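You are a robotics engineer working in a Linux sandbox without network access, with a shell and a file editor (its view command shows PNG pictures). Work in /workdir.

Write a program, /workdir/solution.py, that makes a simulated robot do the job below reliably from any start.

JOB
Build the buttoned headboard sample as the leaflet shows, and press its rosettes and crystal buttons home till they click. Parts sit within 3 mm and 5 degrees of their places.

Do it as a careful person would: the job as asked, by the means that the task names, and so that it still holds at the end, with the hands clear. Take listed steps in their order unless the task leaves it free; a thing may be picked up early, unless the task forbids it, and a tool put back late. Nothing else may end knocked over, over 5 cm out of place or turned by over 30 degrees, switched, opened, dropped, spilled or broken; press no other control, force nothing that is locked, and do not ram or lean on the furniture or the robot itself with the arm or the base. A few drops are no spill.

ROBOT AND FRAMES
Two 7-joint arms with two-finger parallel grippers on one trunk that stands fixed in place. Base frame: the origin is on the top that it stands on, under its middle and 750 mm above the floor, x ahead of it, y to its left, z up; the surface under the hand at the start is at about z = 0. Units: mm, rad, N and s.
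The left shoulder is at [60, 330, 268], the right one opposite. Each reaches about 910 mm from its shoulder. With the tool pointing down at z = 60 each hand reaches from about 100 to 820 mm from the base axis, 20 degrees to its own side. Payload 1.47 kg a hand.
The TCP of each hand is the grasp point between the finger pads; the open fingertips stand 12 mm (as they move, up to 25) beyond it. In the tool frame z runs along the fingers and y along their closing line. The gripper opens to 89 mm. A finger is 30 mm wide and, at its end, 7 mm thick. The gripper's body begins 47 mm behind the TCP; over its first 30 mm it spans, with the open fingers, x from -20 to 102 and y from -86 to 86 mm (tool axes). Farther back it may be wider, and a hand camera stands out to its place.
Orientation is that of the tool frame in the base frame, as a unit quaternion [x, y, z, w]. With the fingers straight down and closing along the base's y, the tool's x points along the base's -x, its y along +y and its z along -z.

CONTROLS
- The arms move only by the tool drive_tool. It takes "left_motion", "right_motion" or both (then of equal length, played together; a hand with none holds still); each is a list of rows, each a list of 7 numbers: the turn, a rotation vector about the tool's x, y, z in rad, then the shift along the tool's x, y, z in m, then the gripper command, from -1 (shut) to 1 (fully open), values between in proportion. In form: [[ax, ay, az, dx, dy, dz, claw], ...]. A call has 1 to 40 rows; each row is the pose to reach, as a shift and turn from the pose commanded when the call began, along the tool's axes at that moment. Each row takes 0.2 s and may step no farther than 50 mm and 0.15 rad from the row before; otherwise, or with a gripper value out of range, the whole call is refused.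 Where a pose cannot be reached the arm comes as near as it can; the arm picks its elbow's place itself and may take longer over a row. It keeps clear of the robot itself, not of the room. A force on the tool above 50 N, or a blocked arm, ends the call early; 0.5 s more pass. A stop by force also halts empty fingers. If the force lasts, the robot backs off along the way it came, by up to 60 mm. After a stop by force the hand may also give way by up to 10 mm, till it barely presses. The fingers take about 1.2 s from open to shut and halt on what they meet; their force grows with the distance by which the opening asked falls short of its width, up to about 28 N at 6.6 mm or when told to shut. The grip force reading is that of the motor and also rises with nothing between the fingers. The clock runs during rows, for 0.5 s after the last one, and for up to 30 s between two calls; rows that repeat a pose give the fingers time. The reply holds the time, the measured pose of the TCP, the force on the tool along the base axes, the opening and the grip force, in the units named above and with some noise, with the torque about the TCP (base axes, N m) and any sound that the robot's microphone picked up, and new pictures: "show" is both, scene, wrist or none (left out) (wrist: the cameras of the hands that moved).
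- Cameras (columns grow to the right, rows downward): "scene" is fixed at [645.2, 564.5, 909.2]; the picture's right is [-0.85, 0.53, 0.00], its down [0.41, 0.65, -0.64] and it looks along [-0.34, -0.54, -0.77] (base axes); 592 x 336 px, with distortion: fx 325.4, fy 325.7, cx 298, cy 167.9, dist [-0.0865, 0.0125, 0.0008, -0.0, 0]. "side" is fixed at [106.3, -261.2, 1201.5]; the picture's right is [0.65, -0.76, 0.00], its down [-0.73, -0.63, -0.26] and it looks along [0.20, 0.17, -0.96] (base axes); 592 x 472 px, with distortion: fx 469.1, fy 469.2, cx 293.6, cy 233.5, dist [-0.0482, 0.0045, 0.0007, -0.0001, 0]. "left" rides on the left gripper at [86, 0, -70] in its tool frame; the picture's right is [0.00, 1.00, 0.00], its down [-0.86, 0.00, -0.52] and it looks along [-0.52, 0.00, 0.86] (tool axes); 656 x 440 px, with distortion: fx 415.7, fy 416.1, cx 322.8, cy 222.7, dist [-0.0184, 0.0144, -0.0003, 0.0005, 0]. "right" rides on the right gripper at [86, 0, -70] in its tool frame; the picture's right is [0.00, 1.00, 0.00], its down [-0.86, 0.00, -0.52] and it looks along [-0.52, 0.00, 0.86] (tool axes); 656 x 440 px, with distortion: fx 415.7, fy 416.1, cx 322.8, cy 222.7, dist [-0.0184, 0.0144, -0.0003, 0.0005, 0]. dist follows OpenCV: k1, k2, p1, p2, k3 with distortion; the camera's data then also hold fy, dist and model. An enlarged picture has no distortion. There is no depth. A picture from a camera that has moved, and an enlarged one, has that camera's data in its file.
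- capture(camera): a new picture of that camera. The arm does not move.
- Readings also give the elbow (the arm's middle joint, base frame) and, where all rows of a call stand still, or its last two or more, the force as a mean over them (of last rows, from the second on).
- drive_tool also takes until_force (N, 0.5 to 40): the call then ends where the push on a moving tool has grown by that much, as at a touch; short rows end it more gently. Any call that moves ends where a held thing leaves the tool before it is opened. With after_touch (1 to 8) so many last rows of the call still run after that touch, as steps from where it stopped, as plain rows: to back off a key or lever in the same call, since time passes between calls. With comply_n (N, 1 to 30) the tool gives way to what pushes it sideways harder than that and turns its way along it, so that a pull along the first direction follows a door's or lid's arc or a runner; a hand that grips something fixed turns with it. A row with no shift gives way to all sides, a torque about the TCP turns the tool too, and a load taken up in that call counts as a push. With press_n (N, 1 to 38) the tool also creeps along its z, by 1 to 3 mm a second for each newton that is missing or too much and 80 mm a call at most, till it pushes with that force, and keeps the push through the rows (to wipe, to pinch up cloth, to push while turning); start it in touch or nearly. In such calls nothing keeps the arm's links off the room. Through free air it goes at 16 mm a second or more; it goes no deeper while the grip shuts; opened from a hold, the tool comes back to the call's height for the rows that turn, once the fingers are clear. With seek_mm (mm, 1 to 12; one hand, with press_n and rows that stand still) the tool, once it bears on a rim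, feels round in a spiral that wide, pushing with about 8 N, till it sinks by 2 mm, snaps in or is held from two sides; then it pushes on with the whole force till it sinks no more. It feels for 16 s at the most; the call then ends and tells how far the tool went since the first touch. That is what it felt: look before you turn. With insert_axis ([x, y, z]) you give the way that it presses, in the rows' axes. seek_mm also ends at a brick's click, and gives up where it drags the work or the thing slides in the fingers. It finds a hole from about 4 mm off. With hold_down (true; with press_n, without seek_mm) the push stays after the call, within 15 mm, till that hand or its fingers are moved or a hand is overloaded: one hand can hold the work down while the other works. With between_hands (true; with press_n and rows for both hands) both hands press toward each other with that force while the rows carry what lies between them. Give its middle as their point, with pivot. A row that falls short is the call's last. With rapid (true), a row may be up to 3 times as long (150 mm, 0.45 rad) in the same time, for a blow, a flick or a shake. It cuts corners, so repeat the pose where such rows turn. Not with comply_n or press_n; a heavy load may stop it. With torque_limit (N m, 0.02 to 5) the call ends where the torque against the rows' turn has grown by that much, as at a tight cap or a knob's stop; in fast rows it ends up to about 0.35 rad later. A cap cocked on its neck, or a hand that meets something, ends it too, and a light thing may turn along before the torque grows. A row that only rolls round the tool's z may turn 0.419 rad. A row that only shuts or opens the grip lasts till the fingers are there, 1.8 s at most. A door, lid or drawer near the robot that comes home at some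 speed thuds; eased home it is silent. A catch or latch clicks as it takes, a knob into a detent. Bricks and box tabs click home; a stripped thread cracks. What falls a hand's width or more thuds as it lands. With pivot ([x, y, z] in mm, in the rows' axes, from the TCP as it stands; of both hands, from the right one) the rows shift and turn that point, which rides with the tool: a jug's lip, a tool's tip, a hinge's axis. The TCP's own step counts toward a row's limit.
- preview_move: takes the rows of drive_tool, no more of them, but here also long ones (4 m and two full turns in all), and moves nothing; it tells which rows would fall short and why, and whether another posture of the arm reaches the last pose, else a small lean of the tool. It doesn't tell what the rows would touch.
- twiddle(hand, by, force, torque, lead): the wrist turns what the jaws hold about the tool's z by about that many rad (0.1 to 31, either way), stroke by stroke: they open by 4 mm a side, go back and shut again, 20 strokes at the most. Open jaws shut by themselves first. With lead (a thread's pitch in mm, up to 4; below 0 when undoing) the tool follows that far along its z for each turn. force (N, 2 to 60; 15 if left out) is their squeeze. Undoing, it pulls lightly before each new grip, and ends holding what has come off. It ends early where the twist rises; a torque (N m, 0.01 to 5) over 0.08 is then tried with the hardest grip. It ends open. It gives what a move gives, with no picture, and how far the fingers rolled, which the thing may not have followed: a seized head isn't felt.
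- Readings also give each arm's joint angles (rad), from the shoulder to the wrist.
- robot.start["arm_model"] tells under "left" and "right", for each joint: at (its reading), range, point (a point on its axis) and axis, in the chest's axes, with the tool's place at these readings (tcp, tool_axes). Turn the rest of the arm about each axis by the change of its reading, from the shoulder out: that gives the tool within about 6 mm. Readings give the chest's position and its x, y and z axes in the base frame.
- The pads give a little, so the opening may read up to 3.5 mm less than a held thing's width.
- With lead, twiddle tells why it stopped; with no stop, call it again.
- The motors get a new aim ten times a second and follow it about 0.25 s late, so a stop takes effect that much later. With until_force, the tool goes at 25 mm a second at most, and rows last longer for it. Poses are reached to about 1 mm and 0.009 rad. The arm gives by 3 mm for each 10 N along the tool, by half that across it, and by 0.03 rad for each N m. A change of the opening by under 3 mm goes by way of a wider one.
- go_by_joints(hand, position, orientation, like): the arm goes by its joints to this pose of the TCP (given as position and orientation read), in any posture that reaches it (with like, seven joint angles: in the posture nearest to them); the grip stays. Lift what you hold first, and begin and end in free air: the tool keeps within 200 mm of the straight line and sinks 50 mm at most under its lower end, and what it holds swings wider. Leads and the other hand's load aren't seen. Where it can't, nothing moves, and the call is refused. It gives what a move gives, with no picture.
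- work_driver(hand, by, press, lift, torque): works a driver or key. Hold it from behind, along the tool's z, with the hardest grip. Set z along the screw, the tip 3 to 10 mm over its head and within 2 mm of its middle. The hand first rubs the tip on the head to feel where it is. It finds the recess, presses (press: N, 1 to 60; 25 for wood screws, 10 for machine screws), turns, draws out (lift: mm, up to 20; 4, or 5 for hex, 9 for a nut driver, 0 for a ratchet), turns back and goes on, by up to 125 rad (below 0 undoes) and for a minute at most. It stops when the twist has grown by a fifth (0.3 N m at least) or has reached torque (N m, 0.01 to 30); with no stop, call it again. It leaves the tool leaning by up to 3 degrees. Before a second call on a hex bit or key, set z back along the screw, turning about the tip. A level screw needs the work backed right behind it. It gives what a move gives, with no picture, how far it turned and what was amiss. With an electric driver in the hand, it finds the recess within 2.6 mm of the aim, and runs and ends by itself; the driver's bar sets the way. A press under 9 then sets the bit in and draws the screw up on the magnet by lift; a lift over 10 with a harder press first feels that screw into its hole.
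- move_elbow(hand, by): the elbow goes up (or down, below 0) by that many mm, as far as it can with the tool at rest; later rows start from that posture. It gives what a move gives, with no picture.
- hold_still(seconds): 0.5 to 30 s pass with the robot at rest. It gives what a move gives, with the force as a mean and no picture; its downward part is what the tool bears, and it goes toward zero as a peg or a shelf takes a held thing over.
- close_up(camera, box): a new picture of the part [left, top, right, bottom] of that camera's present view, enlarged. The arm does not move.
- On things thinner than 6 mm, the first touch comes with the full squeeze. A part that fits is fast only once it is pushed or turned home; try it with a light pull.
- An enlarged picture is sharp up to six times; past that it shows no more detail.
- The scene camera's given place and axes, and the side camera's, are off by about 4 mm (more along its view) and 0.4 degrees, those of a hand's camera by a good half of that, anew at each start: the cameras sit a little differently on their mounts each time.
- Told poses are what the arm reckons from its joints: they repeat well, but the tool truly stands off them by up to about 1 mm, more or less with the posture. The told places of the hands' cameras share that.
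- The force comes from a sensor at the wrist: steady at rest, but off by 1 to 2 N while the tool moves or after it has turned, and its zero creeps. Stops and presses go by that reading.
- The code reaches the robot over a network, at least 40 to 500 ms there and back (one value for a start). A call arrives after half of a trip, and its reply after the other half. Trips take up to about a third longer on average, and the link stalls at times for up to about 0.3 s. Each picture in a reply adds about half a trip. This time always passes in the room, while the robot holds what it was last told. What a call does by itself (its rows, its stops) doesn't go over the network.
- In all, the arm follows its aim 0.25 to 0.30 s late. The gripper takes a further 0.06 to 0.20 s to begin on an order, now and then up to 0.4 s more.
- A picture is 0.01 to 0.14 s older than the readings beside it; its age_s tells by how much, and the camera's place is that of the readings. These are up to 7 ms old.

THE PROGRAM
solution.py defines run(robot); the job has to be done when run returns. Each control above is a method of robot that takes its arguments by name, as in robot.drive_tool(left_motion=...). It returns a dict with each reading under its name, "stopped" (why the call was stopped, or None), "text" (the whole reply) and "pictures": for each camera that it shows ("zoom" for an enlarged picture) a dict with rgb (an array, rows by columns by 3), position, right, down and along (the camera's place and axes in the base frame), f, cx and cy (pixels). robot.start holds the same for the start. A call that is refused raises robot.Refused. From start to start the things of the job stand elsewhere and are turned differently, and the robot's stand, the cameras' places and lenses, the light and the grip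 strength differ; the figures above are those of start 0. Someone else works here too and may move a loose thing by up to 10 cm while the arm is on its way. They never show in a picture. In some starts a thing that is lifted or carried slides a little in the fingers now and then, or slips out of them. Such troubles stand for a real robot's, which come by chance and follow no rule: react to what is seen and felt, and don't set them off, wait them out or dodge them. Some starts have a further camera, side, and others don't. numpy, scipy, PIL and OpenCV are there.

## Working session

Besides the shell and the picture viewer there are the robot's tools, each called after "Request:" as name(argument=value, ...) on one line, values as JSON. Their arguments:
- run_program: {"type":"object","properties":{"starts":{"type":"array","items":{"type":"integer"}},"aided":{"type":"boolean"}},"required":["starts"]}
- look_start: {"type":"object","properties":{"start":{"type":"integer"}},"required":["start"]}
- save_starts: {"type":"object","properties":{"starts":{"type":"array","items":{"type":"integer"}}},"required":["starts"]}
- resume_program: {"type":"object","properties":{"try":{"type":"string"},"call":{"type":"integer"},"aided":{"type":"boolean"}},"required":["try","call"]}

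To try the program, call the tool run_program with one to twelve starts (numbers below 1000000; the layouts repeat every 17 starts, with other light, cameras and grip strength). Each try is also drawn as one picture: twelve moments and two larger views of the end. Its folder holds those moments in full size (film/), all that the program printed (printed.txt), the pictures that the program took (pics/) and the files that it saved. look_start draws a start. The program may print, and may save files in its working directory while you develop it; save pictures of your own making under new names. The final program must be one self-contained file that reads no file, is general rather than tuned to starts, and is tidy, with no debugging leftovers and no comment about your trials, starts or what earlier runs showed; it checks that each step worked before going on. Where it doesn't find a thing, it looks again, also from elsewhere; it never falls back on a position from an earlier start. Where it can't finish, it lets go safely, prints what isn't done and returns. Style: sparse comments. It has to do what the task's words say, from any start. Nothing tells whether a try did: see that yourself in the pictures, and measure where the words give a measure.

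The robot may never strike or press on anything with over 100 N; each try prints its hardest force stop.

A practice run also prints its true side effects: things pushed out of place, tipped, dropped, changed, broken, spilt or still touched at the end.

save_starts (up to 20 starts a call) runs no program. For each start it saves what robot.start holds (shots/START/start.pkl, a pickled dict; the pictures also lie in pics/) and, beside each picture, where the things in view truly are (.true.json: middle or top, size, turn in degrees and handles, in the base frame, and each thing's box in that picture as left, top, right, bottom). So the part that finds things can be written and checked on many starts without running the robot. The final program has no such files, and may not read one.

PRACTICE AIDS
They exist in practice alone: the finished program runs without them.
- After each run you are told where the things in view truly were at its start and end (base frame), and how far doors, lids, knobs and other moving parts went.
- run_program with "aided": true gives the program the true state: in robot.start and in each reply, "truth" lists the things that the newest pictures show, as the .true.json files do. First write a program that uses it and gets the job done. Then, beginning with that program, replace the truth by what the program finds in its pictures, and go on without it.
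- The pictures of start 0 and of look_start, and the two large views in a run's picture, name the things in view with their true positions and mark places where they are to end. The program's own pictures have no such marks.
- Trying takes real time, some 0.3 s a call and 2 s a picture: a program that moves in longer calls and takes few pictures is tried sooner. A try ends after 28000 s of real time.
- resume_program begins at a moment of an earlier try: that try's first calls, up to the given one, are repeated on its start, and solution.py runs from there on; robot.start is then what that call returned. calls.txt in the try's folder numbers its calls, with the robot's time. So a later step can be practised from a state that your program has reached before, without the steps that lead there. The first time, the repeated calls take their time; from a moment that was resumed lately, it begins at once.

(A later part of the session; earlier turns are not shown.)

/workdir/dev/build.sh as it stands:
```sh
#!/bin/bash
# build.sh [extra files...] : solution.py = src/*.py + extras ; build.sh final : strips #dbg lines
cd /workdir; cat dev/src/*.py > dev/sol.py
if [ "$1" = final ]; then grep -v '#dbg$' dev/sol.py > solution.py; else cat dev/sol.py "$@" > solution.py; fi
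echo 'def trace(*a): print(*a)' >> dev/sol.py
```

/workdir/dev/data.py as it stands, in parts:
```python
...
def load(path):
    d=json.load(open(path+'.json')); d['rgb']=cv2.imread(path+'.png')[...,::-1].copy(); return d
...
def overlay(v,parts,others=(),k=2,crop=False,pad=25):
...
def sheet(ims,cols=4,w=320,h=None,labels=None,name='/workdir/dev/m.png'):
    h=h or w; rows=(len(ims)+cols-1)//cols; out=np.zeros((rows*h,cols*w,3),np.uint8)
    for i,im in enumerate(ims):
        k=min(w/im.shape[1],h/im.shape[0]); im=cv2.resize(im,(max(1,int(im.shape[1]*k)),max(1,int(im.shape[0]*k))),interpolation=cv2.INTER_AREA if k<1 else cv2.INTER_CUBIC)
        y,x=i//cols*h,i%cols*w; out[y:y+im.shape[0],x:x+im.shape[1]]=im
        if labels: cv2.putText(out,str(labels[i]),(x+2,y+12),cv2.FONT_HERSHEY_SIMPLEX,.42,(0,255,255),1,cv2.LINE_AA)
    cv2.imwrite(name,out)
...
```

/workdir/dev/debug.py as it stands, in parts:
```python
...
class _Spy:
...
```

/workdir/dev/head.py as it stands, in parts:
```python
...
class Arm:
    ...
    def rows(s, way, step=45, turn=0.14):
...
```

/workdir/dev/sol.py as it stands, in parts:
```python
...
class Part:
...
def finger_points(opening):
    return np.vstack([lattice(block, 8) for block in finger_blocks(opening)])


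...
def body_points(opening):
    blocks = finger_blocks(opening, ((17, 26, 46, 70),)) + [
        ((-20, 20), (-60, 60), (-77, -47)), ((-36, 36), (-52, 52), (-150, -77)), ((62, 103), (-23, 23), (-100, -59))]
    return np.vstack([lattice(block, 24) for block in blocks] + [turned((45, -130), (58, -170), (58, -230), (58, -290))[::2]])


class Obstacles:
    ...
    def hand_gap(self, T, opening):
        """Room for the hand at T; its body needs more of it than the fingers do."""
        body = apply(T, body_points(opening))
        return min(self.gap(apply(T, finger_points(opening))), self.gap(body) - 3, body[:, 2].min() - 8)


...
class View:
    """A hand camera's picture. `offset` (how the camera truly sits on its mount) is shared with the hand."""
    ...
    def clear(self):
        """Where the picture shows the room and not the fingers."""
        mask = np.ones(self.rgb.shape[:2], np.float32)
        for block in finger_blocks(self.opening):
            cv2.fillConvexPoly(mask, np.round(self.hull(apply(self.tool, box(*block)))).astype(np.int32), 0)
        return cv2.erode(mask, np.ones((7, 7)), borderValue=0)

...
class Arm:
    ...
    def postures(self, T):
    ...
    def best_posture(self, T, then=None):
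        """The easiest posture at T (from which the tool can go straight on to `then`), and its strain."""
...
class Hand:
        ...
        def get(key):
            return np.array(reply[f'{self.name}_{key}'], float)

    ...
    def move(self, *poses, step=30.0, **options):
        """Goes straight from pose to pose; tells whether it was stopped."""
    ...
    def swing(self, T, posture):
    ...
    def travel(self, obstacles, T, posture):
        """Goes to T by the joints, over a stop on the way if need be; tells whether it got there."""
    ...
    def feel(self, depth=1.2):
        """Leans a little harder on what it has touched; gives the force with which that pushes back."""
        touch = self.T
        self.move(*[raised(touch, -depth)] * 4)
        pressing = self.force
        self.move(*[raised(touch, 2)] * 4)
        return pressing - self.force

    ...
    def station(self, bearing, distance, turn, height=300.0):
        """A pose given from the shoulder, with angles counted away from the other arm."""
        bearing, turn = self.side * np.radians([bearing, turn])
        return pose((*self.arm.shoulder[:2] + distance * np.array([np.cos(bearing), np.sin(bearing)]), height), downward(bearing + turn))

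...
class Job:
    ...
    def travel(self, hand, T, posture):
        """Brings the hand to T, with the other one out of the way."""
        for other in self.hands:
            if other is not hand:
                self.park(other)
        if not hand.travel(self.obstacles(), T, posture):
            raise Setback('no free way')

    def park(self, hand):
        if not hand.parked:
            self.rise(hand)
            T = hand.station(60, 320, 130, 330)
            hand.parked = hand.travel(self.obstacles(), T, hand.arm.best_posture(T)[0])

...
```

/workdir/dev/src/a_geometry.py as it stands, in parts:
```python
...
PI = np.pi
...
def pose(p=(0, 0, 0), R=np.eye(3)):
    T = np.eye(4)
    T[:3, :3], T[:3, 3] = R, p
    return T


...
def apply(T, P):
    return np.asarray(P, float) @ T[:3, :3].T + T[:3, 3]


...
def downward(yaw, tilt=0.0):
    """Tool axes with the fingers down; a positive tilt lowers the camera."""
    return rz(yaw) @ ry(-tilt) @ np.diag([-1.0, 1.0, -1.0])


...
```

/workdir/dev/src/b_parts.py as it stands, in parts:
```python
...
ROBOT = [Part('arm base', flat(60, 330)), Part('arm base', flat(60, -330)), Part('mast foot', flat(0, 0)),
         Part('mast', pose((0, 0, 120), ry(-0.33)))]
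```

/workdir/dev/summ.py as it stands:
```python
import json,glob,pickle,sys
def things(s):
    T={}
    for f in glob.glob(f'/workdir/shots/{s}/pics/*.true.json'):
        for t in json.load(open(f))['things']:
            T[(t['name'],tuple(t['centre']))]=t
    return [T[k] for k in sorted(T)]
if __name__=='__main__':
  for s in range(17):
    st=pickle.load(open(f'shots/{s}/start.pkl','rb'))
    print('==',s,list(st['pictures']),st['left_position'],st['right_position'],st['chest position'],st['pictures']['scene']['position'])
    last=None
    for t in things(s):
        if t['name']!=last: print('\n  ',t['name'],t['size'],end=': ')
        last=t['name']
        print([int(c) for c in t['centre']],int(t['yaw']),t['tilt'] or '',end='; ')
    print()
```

Request:
run_program(starts=[0,1], aided=true)

```text
start 0: the program ran to its end; ended at 306 s after 181 calls; force stops 0; side effects: hb stile0 is still touched; picture: runs/011_start0/film.png
truly, at the start (base frame, mm): plywood backboard middle [479.0, -83.0, 24.0], turned -89.0 degrees; short stile middle [442.0, -285.0, 9.0], turned -3.0 degrees; long rail middle [436.0, -424.0, 9.0], turned -1.0 degrees; short stile middle [427.0, -358.0, 9.0], turned 9.0 degrees; long rail middle [434.0, -528.0, 9.0], turned -171.0 degrees; pink velvet pad middle [347.0, 173.0, 13.0], turned -5.0 degrees; teal velvet pad middle [258.0, 198.0, 13.0], turned -2.0 degrees; teal velvet pad middle [444.0, 176.0, 13.0], turned -4.0 degrees; pink velvet pad middle [552.0, 171.0, 13.0], turned 2.0 degrees; corner rosette middle [367.0, 300.0, 9.0], turned -26.0 degrees; corner rosette middle [633.0, 211.0, 9.0], turned -122.0 degrees; corner rosette middle [450.0, 320.0, 9.0], turned 154.0 degrees; corner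 rosette middle [222.0, 374.0, 9.0], turned -35.0 degrees; crystal stud button middle [265.0, 74.0, 25.0], turned 54.0 degrees; crystal stud button middle [161.0, -13.0, 25.0], turned 102.0 degrees; crystal stud button middle [184.0, -280.0, 25.0], turned -139.0 degrees
truly, at the end (base frame, mm): plywood backboard middle [479.0, -83.0, 24.0], turned -89.0 degrees; short stile middle [222.0, -608.0, 311.0], turned -10.0 degrees; long rail middle [436.0, -424.0, 9.0], turned -1.0 degrees; short stile middle [479.0, -212.0, 27.0], turned 1.0 degrees; long rail middle [434.0, -528.0, 9.0], turned -171.0 degrees; pink velvet pad middle [347.0, 173.0, 13.0], turned -5.0 degrees; teal velvet pad middle [258.0, 198.0, 13.0], turned -2.0 degrees; teal velvet pad middle [444.0, 176.0, 13.0], turned -4.0 degrees; pink velvet pad middle [552.0, 171.0, 13.0], turned 2.0 degrees; corner rosette middle [367.0, 300.0, 9.0], turned -26.0 degrees; corner rosette middle [633.0, 211.0, 9.0], turned -122.0 degrees; corner rosette middle [450.0, 320.0, 9.0], turned 154.0 degrees; corner rosette middle [222.0, 374.0, 9.0], turned -35.0 degrees; crystal stud button middle [265.0, 74.0, 25.0], turned 54.0 degrees; crystal stud button middle [161.0, -13.0, 25.0], turned 102.0 degrees; crystal stud button middle [184.0, -280.0, 25.0], turned -139.0 degrees
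ng: invalid value encountered in arccos
  trace('pick', hand.name, part.kind, part.middle, 'cost %.1f' % plan.cost, 'tilt %.2f' % np.arccos(-way[0][2, 2]), plan.opening, plan.pick_posture)  #dbg
[72] pick right stile [ 425.9 -358.5    9. ] cost 0.0 tilt nan 48 [-0.  -0.3 -0.1  2.5 -0.   0.9 -0.2]
[75] locate stile [ 426.6 -358.1    9. ] moved [0.7 0.4 0. ] share 0.82 alike 1.00 n 172
[77] locate stile [ 424.9 -358.6    9. ] moved [-1.7 -0.5  0. ] share 0.80 alike 1.00 n 160
[80] at grasp [-0.4 -0.1  0.8]
[86] in hand stile [-0.   0.2  0.8] turn [0.2 1.2 1.5] share 0.92 n 66
[86] track [-0.6 -0.1  0.2] [ 0.5 -0.6 -0.6] share 0.84 n 122
[92] insert stile off [-0.7 -0.3] height 27.0 release -1.0 True []
[94]    push [-1.1 -0.4  3.5] [  0. -30.   0.]
[99] insert stile off [2.8 0. ] height 28.2 release -1.0 True []
[101]    push [-0.6 -0.2  5.7] [ 10. -10.   0.]
[106] insert stile off [-2.  0.] height -0.6 release -1.0 False []
[110] track [-0.3  0.1 -0.2] [-1.7 -0.5  2.9] share 0.82 n 184
[110] inspect stile [-1.3 -0.5 -1. ] [-4.1  1.2 -0.3] share 0.83 n 145 []
[111] pick right stile [ 441.4 -285.3    9. ] cost 0.0 tilt 0.00 48 [ 0.1 -0.2  0.   2.5  0.   0.9  0.2]
[114] locate stile [ 441.7 -285.2    9. ] moved [0.2 0.1 0. ] share 0.77 alike 0.72 n 173
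[116] locate stile [ 439.2 -285.2    9. ] moved [-2.4 -0.1  0. ] share 0.71 alike 1.00 n 160
[118] at grasp [ 0.2  0.5 -0.5]
[124] in hand stile [0.  0.1 0.6] turn [ 0.1 -0.1  2.3] share 0.96 n 67
[124] track [-0.3 -0.3  0.1] [ 1.1 -0.9 -0.7] share 0.86 n 139
[126] insert stile off [0.1 0.3] height 27.8 release -1.0 True []
[128]    push [-1.2 -0.1  3.1] [30. 10.  0.]
[133] insert stile off [ 2.9 -0.3] height 28.3 release -1.0 True []
[135]    push [-0.9 -0.8  3.6] [-10. -10.   0.]
[140] insert stile off [-3.8 -0.2] height 28.2 release -1.0 True []
[142]    push [-0.2 -0.1  2.9] [0. 0. 0.]
[147] insert stile off [6.  0.5] height 28.1 release -1.0 True []
[149]    push [0.9 0.5 1. ] [-10. -90.  10.]
[154] insert stile off [6.8 0.6] height 28.2 release -1.0 True []
[156]    push [-1.  -0.4  3.2] [-10.   0.   0.]
[161] insert stile off [-5.8  0.1] height 28.1 release -1.0 True []
[163]    push [0.3 0.3 1.9] [-10. -10.   0.]
[168] insert stile off [8.6 0.7] height 28.1 release -1.0 True []
[170]    push [-1.2  0.1  3.1] [ 30. -10.   0.]
[175] insert stile off [-8.7  0.7] height 28.0 release -1.0 True []
[177]    push [-0.2  0.4  2.3] [-10. -50.   0.]
stile: the stile won't go in
[177] SETBACK
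not done: stile
cpu 26

start 1: the program ran to its end; ended at 668 s after 329 calls; force stops 0; side effects: none; picture: runs/011_start1/film.png
truly, at the start (base frame, mm): plywood backboard middle [465.0, -7.0, 24.0], turned -84.0 degrees; short stile middle [445.0, -195.0, 9.0], turned 0.0 degrees; long rail middle [510.0, -337.0, 9.0], turned 9.0 degrees; short stile middle [393.0, -246.0, 9.0], turned -1.0 degrees; long rail middle [334.0, -417.0, 9.0], turned -1.0 degrees; pink velvet pad middle [350.0, 256.0, 13.0], turned -1.0 degrees; teal velvet pad middle [264.0, 335.0, 13.0], turned 4.0 degrees; teal velvet pad middle [291.0, 509.0, 13.0], turned 62.0 degrees; pink velvet pad middle [562.0, 298.0, 13.0], turned -172.0 degrees; corner rosette middle [420.0, 387.0, 9.0], turned -39.0 degrees; corner rosette middle [85.0, 229.0, 9.0], turned 130.0 degrees; corner rosette middle [473.0, 280.0, 9.0], turned -25.0 degrees; corner rosette middle [612.0, 467.0, 9.0], turned 131.0 degrees; crystal stud button middle [185.0, 133.0, 25.0], turned -115.0 degrees; crystal stud button middle [264.0, 81.0, 25.0], turned -49.0 degrees; crystal stud button middle [145.0, 194.0, 25.0], turned 70.0 degrees
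truly, at the end (base frame, mm): plywood backboard middle [465.0, -7.0, 24.0], turned -84.0 degrees; short stile middle [478.0, -136.0, 27.0], turned 6.0 degrees; long rail middle [563.0, 2.0, 27.0], turned 96.0 degrees; short stile middle [452.0, 122.0, 27.0], turned 6.0 degrees; long rail middle [366.0, -17.0, 27.0], turned 96.0 degrees; pink velvet pad middle [350.0, 256.0, 13.0], turned -1.0 degrees; teal velvet pad middle [264.0, 335.0, 13.0], turned 4.0 degrees; teal velvet pad middle [291.0, 509.0, 13.0], turned 62.0 degrees; pink velvet pad middle [562.0, 298.0, 13.0], turned -172.0 degrees; corner rosette middle [354.0, 111.0, 45.0], turned -62.0 degrees; corner rosette middle [85.0, 229.0, 9.0], turned 130.0 degrees; corner rosette middle [576.0, -126.0, 45.0], turned 130.0 degrees; corner rosette middle [551.0, 131.0, 45.0], turned 167.0 degrees; crystal stud button middle [185.0, 133.0, 25.0], turned -115.0 degrees; crystal stud button middle [264.0, 81.0, 25.0], turned -49.0 degrees; crystal stud button middle [145.0, 194.0, 25.0], turned 70.0 degrees
9. ] moved [-0.5  0.   0. ] share 0.75 alike 1.00 n 227
[271] locate rosette [473.4 280.4   9. ] moved [ 0.3 -0.4  0. ] share 0.88 alike 1.00 n 276
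[272] at grasp [ 0.1 -0.1 -0.7]
[278] in hand rosette [ 1.1  0.1 -3.6] turn [0.2 8.1 0. ] share 0.86 n 207
[278] track [-0.4 -0.4  0.5] [ 2.7 -0.9  0.3] share 0.85 n 333
[284] insert rosette off [-0.4 -0.7] height 9.1 release 2.5 True []
[286]    push [ 1.3 -0.2  0.3] [-80.   0.   0.]
[291] insert rosette off [ 0.2 -1.1] height 10.2 release 2.5 True []
[293]    push [-1.2  0.4  1. ] [ 20. -20.   0.]
[297] insert rosette off [ 0.1 -1. ] height 10.3 release 2.5 True []
[299]    push [-3.   1.2  2. ] [-50. -20.   0.]
[304] insert rosette off [-0.8 -0.4] height 3.0 release 2.5 False []
[308] track [0.  0.4 0.2] [ 3.2 -0.7 -0.2] share 0.86 n 371
[308] inspect rosette [ 0.2 -0.   2.3] [-3.  13.3 -0. ] share 0.88 n 248 []
[311] HEARD snap
[311] press height 0.4 [-1.8  1.3  4.9] ['snap']
[313] pick left rosette [ 84.8 229.    9. ] cost 3.5 tilt 0.15 44 [ 0.2 -0.7  0.7  2.8 -2.8 -1.1  2.6]
[313] refused [ 90.4 219.3 160. ] [ 0.2 -0.7  0.7  2.8 -2.8 -1.1  2.6] it found no way there; nothing moved
[313] via [458.4 100.  300. ]
[314] refused [ 90.4 219.3 160. ] [ 0.2 -0.7  0.7  2.8 -2.8 -1.1  2.6] it found no way there; nothing moved
rosette: no free way
[314] SETBACK
[316] pick left rosette [ 84.8 229.    9. ] cost 3.4 tilt 0.15 44 [ 0.1 -0.7  0.7  2.8 -2.7 -1.2  2.7]
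[317] refused [ 92.7 221.1 160. ] [ 0.1 -0.7  0.7  2.8 -2.7 -1.2  2.7] it found no way there; nothing moved
[317] via [427.1 231.6 300. ]
[318] refused [ 92.7 221.1 160. ] [ 0.1 -0.7  0.7  2.8 -2.7 -1.2  2.7] it found no way there; nothing moved
rosette: no free way
[318] SETBACK
[318] pick left rosette [ 84.8 229.    9. ] cost 3.6 tilt 0.15 44 [ 0.3 -0.7  0.7  2.8 -2.8 -1.1  2.5]
[318] refused [ 87.7 218.2 160. ] [ 0.3 -0.7  0.7  2.8 -2.8 -1.1  2.5] it found no way there; nothing moved
[318] via [349.8 252.4 300. ]
[319] refused [ 87.7 218.2 160. ] [ 0.3 -0.7  0.7  2.8 -2.8 -1.1  2.5] it found no way there; nothing moved
rosette: no free way
[319] SETBACK
[319] pick left rosette [ 84.8 229.    9. ] cost 3.9 tilt 0.45 44 [ 0.5 -0.2  0.1  2.6 -2.9 -1.1  0.3]
[319] refused [116.2 220.6 160. ] [ 0.5 -0.2  0.1  2.6 -2.9 -1.1  0.3] it found no way there; nothing moved
[319] via [389.1 140.  300. ]
[320] refused [116.2 220.6 160. ] [ 0.5 -0.2  0.1  2.6 -2.9 -1.1  0.3] it found no way there; nothing moved
rosette: no free way
[320] SETBACK
not done: rosette
cpu 41
```

```bash
cd /workdir && ls runs/011_start0 && cat > dev/lg.py <<'E'
"""lg.py RUN call [call...] [-k zoom] [-full]: overlays of the logged fits"""
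from data import *
import sol
class Log:
    def __init__(s,run):
        s.raw,s.off,s.fits=pickle.load(open(f'/workdir/runs/{run}/log.pkl','rb')); s.cache={}
    def view(s,i):
        if i not in s.cache:
            h,p,o,t=s.raw[i]; p=dict(p); p['rgb']=cv2.imdecode(p['rgb'],1)[...,::-1].copy(); v=View(p,s.off[h],o); v.truth=t; v.id=i; v.hand=h
            if len(s.cache)>40: s.cache.clear()
            s.cache[i]=v
        return s.cache[i]
    def cases(s,who=None,kind=None,calls=None):
        for c,w,ids,parts,span,others,frame,out in s.fits:
            if (who and w not in who) or (kind and kind not in parts[0][0]) or (calls and c not in calls): continue
            P=[Part(k,T) for k,T in parts]; O=[next((p for p in P if p.kind==k and np.allclose(p.T,T)),None) or Part(k,T) for k,T in others]
            yield c,w,[s.view(i) for i in ids],P,span,O,frame,out
if __name__=='__main__':
    L=Log(sys.argv[1]); calls=[int(a) for a in sys.argv[2:] if a.isdigit()]; ims=[]; lab=[]; full='-full' in sys.argv
    for c in calls:
        cs=list(L.cases(calls=[c]))
        if not cs: ims.append(L.view(c).rgb[...,::-1]); lab.append(c)
        for c,w,V,P,span,O,frame,(D,q,n) in cs:
            if w=='track' and '-track' not in sys.argv: continue
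            M={p:Part(p.kind,D@p.T) for p in P}
            ims.append(overlay(V[-1],list(M.values()),[M.get(o,o) for o in O],k=2 if full else 4,crop=not full)); lab.append(f'{c} {w} {q:.2f}')
    n=len(ims); cols=min(n,2 if full or n==4 else 3); w=750 if full else 480
    sheet(ims,cols,w,int(w*.68) if full else w,lab)
E
cd dev && python3 lg.py 011_start0 114 116 124 110 -full; grep -v found ../runs/011_start1/printed.txt | cut -c1-170 | sed -n 6,105p
```

```text
calls.txt
film
film.png
log.pkl
pics
printed.txt
solution.py
[74] pick right stile [ 444.6 -194.8    9. ] cost 2.3 tilt 0.00 48 [-0.1  0.   0.5  2.2 -0.   0.9  0.3]
[77] locate stile [ 444.7 -194.8    9. ] moved [0.1 0.  0. ] share 0.78 alike 0.82 n 236
[79] locate stile [ 443.6 -194.9    9. ] moved [-1.1 -0.1  0. ] share 0.64 alike 0.97 n 160
[81] at grasp [-0.1  0.4  0.3]
[87] in hand stile [-0.  -0.   0.2] turn [ 0.  -6.6  0.6] share 0.61 n 95
[87] track [-1.5 -0.3  0.1] [ 0.5  1.  -4.3] share 0.86 n 176
[93] insert stile off [0.  0.4] height 0.0 release -1.0 False []
[97] track [ 0.1 -0.   0.5] [ 0.1 -0.5  0.5] share 0.77 n 253
[97] inspect stile [-0.3 -0.2 -1.9] [-2.3  8.3  2.1] share 0.78 n 174 []
[98] pick right stile [ 392.3 -245.4    9. ] cost 0.0 tilt 0.00 48 [ 0.2 -0.3  0.   2.6  0.   0.9  0.3]
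[101] locate stile [ 392.3 -245.5    9. ] moved [-0.  -0.1  0. ] share 0.76 alike 1.00 n 173
[103] locate stile [ 389.7 -245.6    9. ] moved [-2.6 -0.1  0. ] share 0.77 alike 1.00 n 156
[106] at grasp [ 0.3 -0.4  0.5]
[112] in hand stile [0.  0.  0.7] turn [ 0.1 -1.4  2.5] share 0.87 n 62
[112] track [-0.  -0.3 -0.1] [ 0.8 -0.7  0.2] share 0.80 n 137
[118] insert stile off [0.5 0.3] height 28.4 release -1.0 True []
[120]    push [ 0.2 -0.1  4.3] [ 10. -20. -10.]
[125] insert stile off [3.7 0.7] height 28.5 release -1.0 True []
[127]    push [-1.3 -0.9  3.4] [-20.  10.   0.]
[132] insert stile off [2.9 0.9] height 28.7 release -1.0 True []
[134]    push [-1.3 -0.8  2.8] [-10.  50.   0.]
[139] insert stile off [2.3 0.7] height 28.7 release -1.0 True []
[141]    push [0.2 0.7 2.2] [ 20. -60. -30.]
[146] insert stile off [-2.9 -0.8] height 21.1 release -1.0 True []
[148]    push [1.4 0.7 0.3] [30. 30.  0.]
[153] insert stile off [-2.9 -0.1] height -0.1 release -1.0 False []
[157] track [-0.4  0.1 -0.1] [2.3 0.3 1.2] share 0.83 n 186
[157] inspect stile [-1.2  0.5 -1.1] [-2.6 -0.7 -0.1] share 0.80 n 149 []
[158] pick right rail [ 334.3 -416.4    9. ] cost 0.2 tilt 0.00 48 [-0.4 -0.6  0.   2.8  0.   0.9 -0.3]
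[161] locate rail [ 334.4 -416.5    9. ] moved [ 0.2 -0.1  0. ] share 0.77 alike 1.00 n 152
[163] locate rail [ 334.4 -416.6    9. ] moved [-0.  -0.1  0. ] share 0.81 alike 1.00 n 154
[164] at grasp [ 0.4  0.4 -0.3]
[170] in hand rail [-0.   0.2  0.2] turn [ 0.2 -2.7  0.3] share 0.88 n 66
[170] track [ 0.9 -0.1 -0.1] [-3.   0.6 -1.1] share 0.80 n 130
[173] insert rail off [0.3 0.1] height -0.2 release -1.0 True []
[177] track [-0.4  0.4  0.3] [ 3.5 -0.5  2.7] share 0.77 n 246
[177] inspect rail [-0.1 -0.9 -0.9] [-0.   2.5 -2.8] share 0.87 n 162 []
[178] pick right rail [ 508.8 -336.8    9. ] cost 0.0 tilt 0.00 48 [-0.4  0.   0.4  2.2 -0.   0.9 -0.2]
[181] locate rail [ 509.5 -336.6    9. ] moved [0.7 0.2 0. ] share 0.78 alike 1.00 n 152
[183] locate rail [ 509.5 -336.8    9. ] moved [ 0.  -0.1  0. ] share 0.83 alike 1.00 n 151
[185] at grasp [-0.2  0.3  0.6]
[191] in hand rail [0.  0.1 1.1] turn [ 0.2 10.2  0.4] share 0.79 n 67
[191] track [-0.  -0.6 -0.1] [-2.8 -0.  -1.3] share 0.80 n 129
[197] insert rail off [-0.1  0.1] height 0.4 release -1.0 False []
[201] track [-0.2  0.6  0.1] [ 3.3  0.4 -1.5] share 0.77 n 182
[201] inspect rail [ 0.4 -0.5 -1. ] [-0.2  4.8 -1.3] share 0.84 n 163 []
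[202] pick left rosette [421.1 388.    9. ] cost 0.4 tilt 0.00 44 [-0.2 -0.3 -0.   2.5 -0.   0.9  1.4]
[206] locate rosette [420.9 387.8   9. ] moved [-0.2 -0.2  0. ] share 0.82 alike 1.00 n 227
[208] locate rosette [420.9 387.7   9. ] moved [ 0.  -0.1  0. ] share 0.86 alike 1.00 n 275
[209] at grasp [-0.3  0.3 -0.1]
[215] in hand rosette [ 1.2  0.  -1.1] turn [ 4.1 12.9 -0. ] share 0.85 n 210
[215] track [1.2 0.6 0. ] [-1.5  1.2  4.8] share 0.87 n 390
[218] insert rosette off [0.  0.1] height 3.7 release 2.5 False []
[222] track [0.1 0.2 0.2] [-1.1 -0.8  1. ] share 0.90 n 425
[222] inspect rosette [ 0.1 -0.2  1.8] [-0.6 12.5 -0. ] share 0.89 n 247 []
[225] HEARD snap
[225] press height 0.4 [-0.2  0.5  1. ] ['snap']
[227] pick left rosette [612.4 467.6   9. ] cost 0.1 tilt 0.00 44 [-0.2  0.4 -0.1  1.7  0.   1.   1.3]
[230] locate rosette [612.2 467.3   9. ] moved [-0.2 -0.3  0. ] share 0.81 alike 1.00 n 227
[232] locate rosette [612.2 467.3   9. ] moved [0.  0.1 0. ] share 0.87 alike 1.00 n 276
[233] at grasp [ 0.1  0.4 -0.1]
[239] in hand rosette [ 1.8  0.  -1.1] turn [ 1.  13.8 -0. ] share 0.85 n 218
[239] track [-0.2 -0.6  0.1] [-2.1  1.3 -2.4] share 0.90 n 389
[241] insert rosette off [-0.2  0.5] height 10.8 release 2.5 True []
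[243]    push [-1.2  1.1  1.2] [50. 30.  0.]
[248] insert rosette off [0.4 0.1] height 11.5 release 2.5 True []
[250]    push [-0.9  0.5  1.9] [  0. -50.   0.]
[253] insert rosette off [-0.  -1.2] height 12.5 release 2.5 True []
[255]    push [-0.3 -0.1  2.5] [ 20. -50.   0.]
[257] insert rosette off [-0.8  1. ] height 2.8 release 2.5 False []
[261] track [ 0.1  0.3 -0. ] [-1.7  0.9  0.3] share 0.91 n 435
[261] inspect rosette [0.2 0.3 2.3] [ 1.6 12.1  0. ] share 0.91 n 248 []
[264] HEARD snap
[264] press height 0.2 [-2.3  1.7  6.1] ['snap']
[266] pick left rosette [473.6 280.7   9. ] cost 0.1 tilt 0.00 44 [-0.  -0.1  0.2  2.3  0.   0.9  1.7]
[269] locate rosette [473.  280.7   9. ] moved [-0.5  0.   0. ] share 0.75 alike 1.00 n 227
[271] locate rosette [473.4 280.4   9. ] moved [ 0.3 -0.4  0. ] share 0.88 alike 1.00 n 276
[272] at grasp [ 0.1 -0.1 -0.7]
[278] in hand rosette [ 1.1  0.1 -3.6] turn [0.2 8.1 0. ] share 0.86 n 207
[278] track [-0.4 -0.4  0.5] [ 2.7 -0.9  0.3] share 0.85 n 333
[284] insert rosette off [-0.4 -0.7] height 9.1 release 2.5 True []
[286]    push [ 1.3 -0.2  0.3] [-80.   0.   0.]
[291] insert rosette off [ 0.2 -1.1] height 10.2 release 2.5 True []
[293]    push [-1.2  0.4  1. ] [ 20. -20.   0.]
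[297] insert rosette off [ 0.1 -1. ] height 10.3 release 2.5 True []
[299]    push [-3.   1.2  2. ] [-50. -20.   0.]
[304] insert rosette off [-0.8 -0.4] height 3.0 release 2.5 False []
[308] track [0.  0.4 0.2] [ 3.2 -0.7 -0.2] share 0.86 n 371
[308] inspect rosette [ 0.2 -0.   2.3] [-3.  13.3 -0. ] share 0.88 n 248 []
[311] HEARD snap
[311] press height 0.4 [-1.8  1.3  4.9] ['snap']
[313] pick left rosette [ 84.8 229.    9. ] cost 3.5 tilt 0.15 44 [ 0.2 -0.7  0.7  2.8 -2.8 -1.1  2.6]
[313] via [458.4 100.  300. ]
rosette: no free way
[314] SETBACK
[316] pick left rosette [ 84.8 229.    9. ] cost 3.4 tilt 0.15 44 [ 0.1 -0.7  0.7  2.8 -2.7 -1.2  2.7]
[317] via [427.1 231.6 300. ]
rosette: no free way
[318] SETBACK
[318] pick left rosette [ 84.8 229.    9. ] cost 3.6 tilt 0.15 44 [ 0.3 -0.7  0.7  2.8 -2.8 -1.1  2.5]
```

View /workdir/dev/m.png

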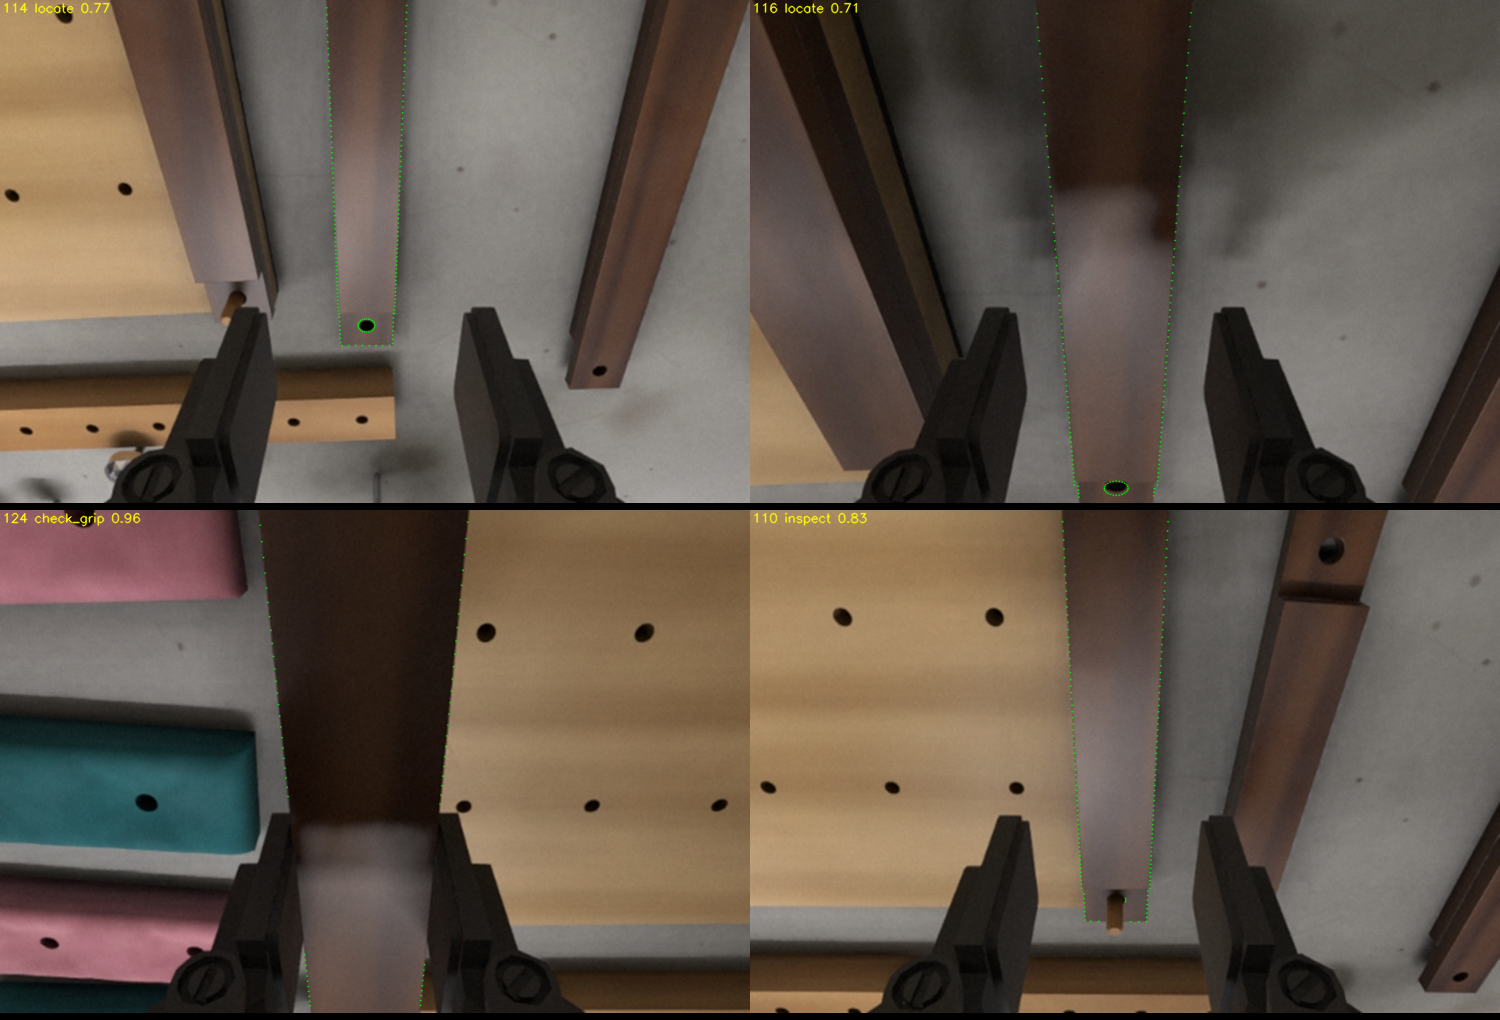

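```bash
cd /workdir
cat > dev/x_near.py <<'E'

def run(robot):
    robot = _Spy(robot); job = Job(robot); L, R = job.hands
    job.park(R); job.park(L)
    rng = np.random.default_rng(1); rows = []
    def dist(T, c, lo=-1e3, hi=1e3):
        P = apply(T, np.vstack([finger_points(44), body_points(44)])); P = P[(P[:, 2] > lo) & (P[:, 2] < hi)]
        return np.linalg.norm(P[:, :2] - c, axis=1).min(initial=999)
    for hand, other in ((L, R), (R, L)):
        job.park(other)
        n = 0
        while n < 70:
            b, r = rng.uniform(-2.0, 1.2), rng.uniform(85, 190)
            tilt = rng.choice([0, .15, .3, .45]) * rng.choice([-1, 1])
            T = pose((60 + r * np.cos(b), 330 + r * np.sin(b), rng.choice([110, 160, 200])), downward(rng.uniform(-PI, PI), tilt))
            q, s = hand.arm.best_posture(T)
            if s > 5 or dist(T, (60, 330), hi=330) < 60 or Obstacles(ROBOT[2:]).hand_gap(T, 44) < 10: continue
            n += 1
            S = hand.station(0 if hand is L else -50, 380, 180); assert hand.swing(S, hand.arm.best_posture(S)[0])
            ok = hand.swing(T, q); how = 'direct' if ok else 'no'
            if not ok:
                out = T[:3, 3] * (1, 1, 0) - (60, 330, 0); out /= np.linalg.norm(out)
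                for far in (50, 110):
                    U = pose(out * far + (0, 0, 40)) @ T; Q = hand.arm.postures(U)
                    if len(Q) and hand.swing(U, Q[np.abs(Q - q).sum(1).argmin()]):
                        if hand.swing(T, q): how = f'via{far}'
                        else:
                            hand.move(T); how = f'rows{far} short %.0f %s' % (np.linalg.norm(hand.T[:3, 3] - T[:3, 3]), str(hand.stopped)[:80])
                        break
            print(hand.name, 'b %.0f r %.0f z %.0f tilt %.2f' % (np.degrees(b), r, T[2, 3], tilt), 'd low %.0f mid %.0f high %.0f' % (dist(T, (60, 330), hi=200), dist(T, (60, 330), 200, 340), dist(T, (60, 330), 340)), q, 's %.1f' % s, how, 'dq %.1f' % np.abs(hand.joints - q).max())
            rows.append((hand.name, T, q, how, hand.T, hand.joints, other.joints))
            if how != 'no':
                out = hand.T[:3, 3] * (1, 1, 0) - (60, 330, 0); hand.move(pose(out / np.linalg.norm(out) * 60 + (0, 0, 40)) @ hand.T)
            if not hand.travel(Obstacles(ROBOT), S, hand.arm.best_posture(S)[0]): print('cannot return'); break
    pickle.dump(rows, open('near.pkl', 'wb'))
E
bash dev/build.sh dev/debug.py dev/x_near.py
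```

```text
(no output)
```

Request:
run_program(starts=[1], aided=true)

```text
start 1: the program ran to its end; ended at 577 s after 327 calls; force stops 0; side effects: none; picture: runs/012_start1/film.png
truly, at the start (base frame, mm): plywood backboard middle [465.0, -7.0, 24.0], turned -84.0 degrees; short stile middle [445.0, -195.0, 9.0], turned 0.0 degrees; long rail middle [510.0, -337.0, 9.0], turned 9.0 degrees; short stile middle [393.0, -246.0, 9.0], turned -1.0 degrees; long rail middle [334.0, -417.0, 9.0], turned -1.0 degrees; pink velvet pad middle [350.0, 256.0, 13.0], turned -1.0 degrees; teal velvet pad middle [264.0, 335.0, 13.0], turned 4.0 degrees; teal velvet pad middle [291.0, 509.0, 13.0], turned 62.0 degrees; pink velvet pad middle [562.0, 298.0, 13.0], turned -172.0 degrees; corner rosette middle [420.0, 387.0, 9.0], turned -39.0 degrees; corner rosette middle [85.0, 229.0, 9.0], turned 130.0 degrees; corner rosette middle [473.0, 280.0, 9.0], turned -25.0 degrees; corner rosette middle [612.0, 467.0, 9.0], turned 131.0 degrees; crystal stud button middle [185.0, 133.0, 25.0], turned -115.0 degrees; crystal stud button middle [264.0, 81.0, 25.0], turned -49.0 degrees; crystal stud button middle [145.0, 194.0, 25.0], turned 70.0 degrees
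truly, at the end (base frame, mm): plywood backboard middle [465.0, -7.0, 24.0], turned -84.0 degrees; short stile middle [445.0, -195.0, 9.0], turned 0.0 degrees; long rail middle [510.0, -337.0, 9.0], turned 9.0 degrees; short stile middle [393.0, -246.0, 9.0], turned -1.0 degrees; long rail middle [334.0, -417.0, 9.0], turned -1.0 degrees; pink velvet pad middle [350.0, 256.0, 13.0], turned -1.0 degrees; teal velvet pad middle [264.0, 335.0, 13.0], turned 4.0 degrees; teal velvet pad middle [291.0, 509.0, 13.0], turned 62.0 degrees; pink velvet pad middle [562.0, 298.0, 13.0], turned -172.0 degrees; corner rosette middle [420.0, 387.0, 9.0], turned -39.0 degrees; corner rosette middle [85.0, 229.0, 9.0], turned 130.0 degrees; corner rosette middle [473.0, 280.0, 9.0], turned -25.0 degrees; corner rosette middle [612.0, 467.0, 9.0], turned 131.0 degrees; crystal stud button middle [185.0, 133.0, 25.0], turned -115.0 degrees; crystal stud button middle [264.0, 81.0, 25.0], turned -49.0 degrees; crystal stud button middle [145.0, 194.0, 25.0], turned 70.0 degrees
 0.1
[213] refused [ 99.6 187.5 200. ] [ 1.7  0.1 -0.2  2.  -0.1  0.9 -2. ] it found no way there; nothing moved
[213] refused [113.  139.3 240. ] [ 1.9 -0.1 -0.4  2.1 -0.2  1.  -2. ] it found no way there; nothing moved
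[213] refused [129.1  81.5 240. ] [ 1.8 -0.3 -0.3  2.3 -0.2  1.  -2. ] it found no way there; nothing moved
right b -74 r 148 z 200 tilt 0.15 d low 109 mid 87 high 94 [ 1.7  0.1 -0.2  2.  -0.1  0.9 -2. ] s 0.0 no dq 2.0
right b -20 r 168 z 110 tilt 0.15 d low 97 mid 92 high 89 [ 1.3  0.7  0.1  1.3 -0.1  1.2 -0.5] s 0.0 direct dq 0.0
right b -15 r 148 z 200 tilt 0.15 d low 120 mid 110 high 115 [ 1.3  0.6 -0.   1.4  0.2  1.1  1.9] s 0.0 direct dq 0.0
[223] refused [110.6 233.5 200. ] [ 1.2  0.1  0.3  2.2 -0.3  0.4 -2.7] it found no way there; nothing moved
[223] refused [133.9 189.3 240. ] [ 1.1 -0.1  0.4  2.3 -0.1  0.5 -2.9] it found no way there; nothing moved
[224] refused [110.6 233.5 200. ] [ 1.2  0.1  0.3  2.2 -0.3  0.4 -2.7] it found no way there; nothing moved
right b -62 r 109 z 200 tilt 0.45 d low 71 mid 78 high 114 [ 1.2  0.1  0.3  2.2 -0.3  0.4 -2.7] s 0.0 rows110 short 98 None dq 0.4
right b -52 r 189 z 200 tilt 0.15 d low 151 mid 128 high 136 [1.3 0.3 0.  1.7 0.1 1.2 0.7] s 0.0 direct dq 0.0
[232] refused [147.9 195.6 200. ] [ 1.3  0.2  0.2  2.  -0.6  0.9  1.6] it found no way there; nothing moved
[232] refused [175.3 153.8 240. ] [ 0.5 -0.   1.   2.1 -0.5  0.9  1.5] it found no way there; nothing moved
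[232] refused [208.1 103.6 240. ] [ 1.3 -0.2  0.1  2.3 -0.5  0.9  1.4] it found no way there; nothing moved
right b -57 r 161 z 200 tilt -0.45 d low 123 mid 94 high 99 [ 1.3  0.2  0.2  2.  -0.6  0.9  1.6] s 0.0 no dq 1.6
right b -56 r 163 z 200 tilt -0.30 d low 136 mid 78 high 158 [ 1.1  0.1  0.2  2.   0.3  0.9 -1.3] s 0.0 direct dq 0.0
right b -30 r 157 z 110 tilt 0.45 d low 102 mid 112 high 175 [ 0.9  0.4  0.4  2.1 -0.5  0.3 -2.7] s 0.2 direct dq 0.1
right b -15 r 151 z 160 tilt 0.00 d low 101 mid 88 high 93 [ 1.3  0.6 -0.   1.3  0.   1.2 -2.6] s 0.0 direct dq 0.1
[246] refused [ 94.2 152.4 110. ] [ 1.5  0.2 -0.   2.2  0.   0.8  2.3] it found no way there; nothing moved
[246] refused [103.7 103.3 150. ] [ 0.3 -0.   1.1  2.3  0.   0.9  2.3] it found no way there; nothing moved
[247] refused [ 94.2 152.4 110. ] [ 1.5  0.2 -0.   2.2  0.   0.8  2.3] it found no way there; nothing moved
right b -79 r 181 z 110 tilt 0.00 d low 125 mid 123 high 123 [ 1.5  0.2 -0.   2.2  0.   0.8  2.3] s 0.0 rows110 short 51 None dq 0.2
cannot return
```

```bash
cd /workdir && grep -v refused runs/012_start1/printed.txt | cut -c1-150 | sed 's/ d low/ d/; s/mid //; s/high //; s/  */ /g' | sort -k1,1 -k14,14 | awk '!/ direct /{print; next} {d[$1]=d[$1] " (" $3 "," $5 "," $11 "," $12 "," $13 ")"} END{for(k in d) print k, "direct:", d[k]}'
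```

```text
cannot return
cannot return
left b -110 r 132 z 160 tilt -0.15 d 82 69 72 [ 1.1 -0.6 0.3 2.8 -2.8 -1. 1. ] s 1.1 rows50 short 19 None dq 0.6
left b 18 r 154 z 200 tilt -0.00 d 127 61 96 [ 0.5 -0.7 -0.5 2.6 2.8 -1.1 1. ] s 1.7 rows50 short 1 None dq 0.1
left b 19 r 123 z 160 tilt -0.30 d 76 69 109 [ 0.7 -0.4 -0.4 2.7 2.8 -1.1 -0.3] s 1.1 rows50 short 7 None dq 0.1
left b 42 r 147 z 110 tilt 0.00 d 85 91 91 [ 0. -0.5 -0.5 2.8 2.8 -0.8 1.9] s 1.3 rows50 short 7 None dq 0.1
left b 54 r 172 z 200 tilt -0.00 d 156 69 114 [-0.1 -0.6 -0.5 2.6 2.8 -1.1 0.6] s 1.6 rows50 short 12 None dq 0.0
right b -100 r 114 z 160 tilt 0.00 d 82 56 56 [ 2. 0.3 -0.4 1.8 0.2 1. 2.7] s 0.1 no dq 2.7
right b -106 r 157 z 160 tilt -0.30 d 108 98 129 [ 1.5 0.1 0. 2.2 0.4 0.8 -1.3] s 0.0 no dq 1.3
right b -109 r 170 z 200 tilt 0.30 d 131 110 123 [ 2.2 0. -0.6 2.1 0.4 0.8 1.9] s 0.1 no dq 1.9
right b -12 r 137 z 160 tilt -0.15 d 101 66 108 [ 1.3 0.8 0.1 1.1 0.1 1.4 -2.3] s 0.0 rows50 short 3 None dq 0.1
right b -15 r 130 z 110 tilt 0.00 d 94 72 72 [ 1.4 0.7 -0. 1.4 0. 1. 1.6] s 0.0 rows50 short 1 None dq 0.0
right b -56 r 158 z 200 tilt 0.15 d 125 109 118 [ 2.4 0.3 -1.1 2. 0.4 0.9 2.8] s 0.7 rows50 short 13 None dq 1.2
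right b -57 r 161 z 200 tilt -0.45 d 123 94 99 [ 1.3 0.2 0.2 2. -0.6 0.9 1.6] s 0.0 no dq 1.6
right b -62 r 109 z 200 tilt 0.45 d 71 78 114 [ 1.2 0.1 0.3 2.2 -0.3 0.4 -2.7] s 0.0 rows110 short 98 None dq 0.4
right b -62 r 167 z 160 tilt -0.45 d 97 74 68 [ 1.5 0.3 0.1 1.9 -0.5 1.1 2.1] s 0.0 no dq 2.1
right b -66 r 160 z 200 tilt 0.15 d 134 127 129 [ 2.4 0.2 -1. 2.1 0.2 0.9 2.8] s 0.3 rows110 short 56 None dq 0.3
right b -66 r 87 z 110 tilt 0.45 d 61 94 134 [ 1.7 0.3 -0.2 2.1 0.6 0.3 2.4] s 0.0 rows50 short 2 None dq 0.7
right b -74 r 148 z 200 tilt 0.15 d 109 87 94 [ 1.7 0.1 -0.2 2. -0.1 0.9 -2. ] s 0.0 no dq 2.0
right b -79 r 141 z 160 tilt -0.00 d 91 79 84 [ 1.6 0.2 -0. 1.9 0. 1. 1.8] s 0.0 no dq 1.8
right b -79 r 181 z 110 tilt 0.00 d 125 123 123 [ 1.5 0.2 -0. 2.2 0. 0.8 2.3] s 0.0 rows110 short 51 None dq 0.2
right b -84 r 181 z 110 tilt -0.15 d 86 88 159 [ 1.4 0.1 0.1 2.3 0.1 0.6 -0.5] s 0.0 rows110 short 36 None dq 0.1
right b -85 r 161 z 200 tilt -0.00 d 123 97 101 [ 1.5 0.1 0. 2. -0. 1. 1.8] s 0.0 no dq 1.8
right b -89 r 130 z 110 tilt 0.00 d 66 66 72 [ 1.6 0.3 -0. 2. 0. 0.8 -2.2] s 0.0 no dq 2.2
right b -90 r 126 z 160 tilt -0.15 d 78 69 89 [ 1.5 0.2 0. 2. 0.2 0.9 -1.2] s 0.0 no dq 1.2
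right b -97 r 125 z 160 tilt -0.30 d 77 69 109 [ 1.4 0.2 0.1 2. 0.4 0.8 -1.4] s 0.0 no dq 1.4
right b -97 r 180 z 160 tilt 0.30 d 147 147 184 [ 1.8 -0. -0.2 2.4 0.2 0.5 2.5] s 0.0 no dq 2.5
right b -98 r 107 z 160 tilt 0.45 d 69 74 134 [ 1.6 0.2 -0. 2.1 0.6 0.6 1.9] s 0.0 no dq 1.9
right b -98 r 186 z 200 tilt 0.45 d 155 80 62 [ 1.7 0.4 0. 1.6 -0.2 1.6 -0.4] s 0.0 no dq 0.8
right b -99 r 118 z 200 tilt -0.45 d 80 66 117 [ 1.5 0.1 0. 2.2 0.5 0.6 -1.1] s 0.0 no dq 1.1
right b -99 r 124 z 110 tilt 0.30 d 103 117 136 [ 1.6 0.2 0. 2.2 -0.2 0.4 -2.7] s 0.0 no dq 2.7
left direct:  (-110,164,128,137,174) (-21,139,101,118,176) (-21,185,153,114,123) (-22,167,132,99,180) (-37,172,132,122,190) (-4,170,121,109,133) (-49,152,112,95,147) (-70,166,129,106,120) (-72,173,123,111,115) (-87,186,158,116,233) (-9,187,149,128,134) (25,158,95,98,102) (17,173,137,105,210) (-0,167,114,71,45) (0,158,74,64,48) (34,121,84,100,158) (11,168,106,111,111) (65,186,151,123,139) (33,186,104,104,129)
right direct:  (-13,145,112,69,150) (-15,137,83,79,79) (-15,148,120,110,115) (-15,151,101,88,93) (-16,166,118,103,109) (-20,168,97,92,89) (-28,169,124,113,113) (-3,161,140,118,106) (-30,157,102,112,175) (-36,157,96,96,101) (-37,181,145,109,104) (-44,138,103,83,91) (-44,189,152,82,95) (-46,150,101,87,92) (-47,176,138,115,123) (-56,163,136,78,158) (-60,152,109,82,96) (-9,168,113,108,125) (-52,189,151,128,136)
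```

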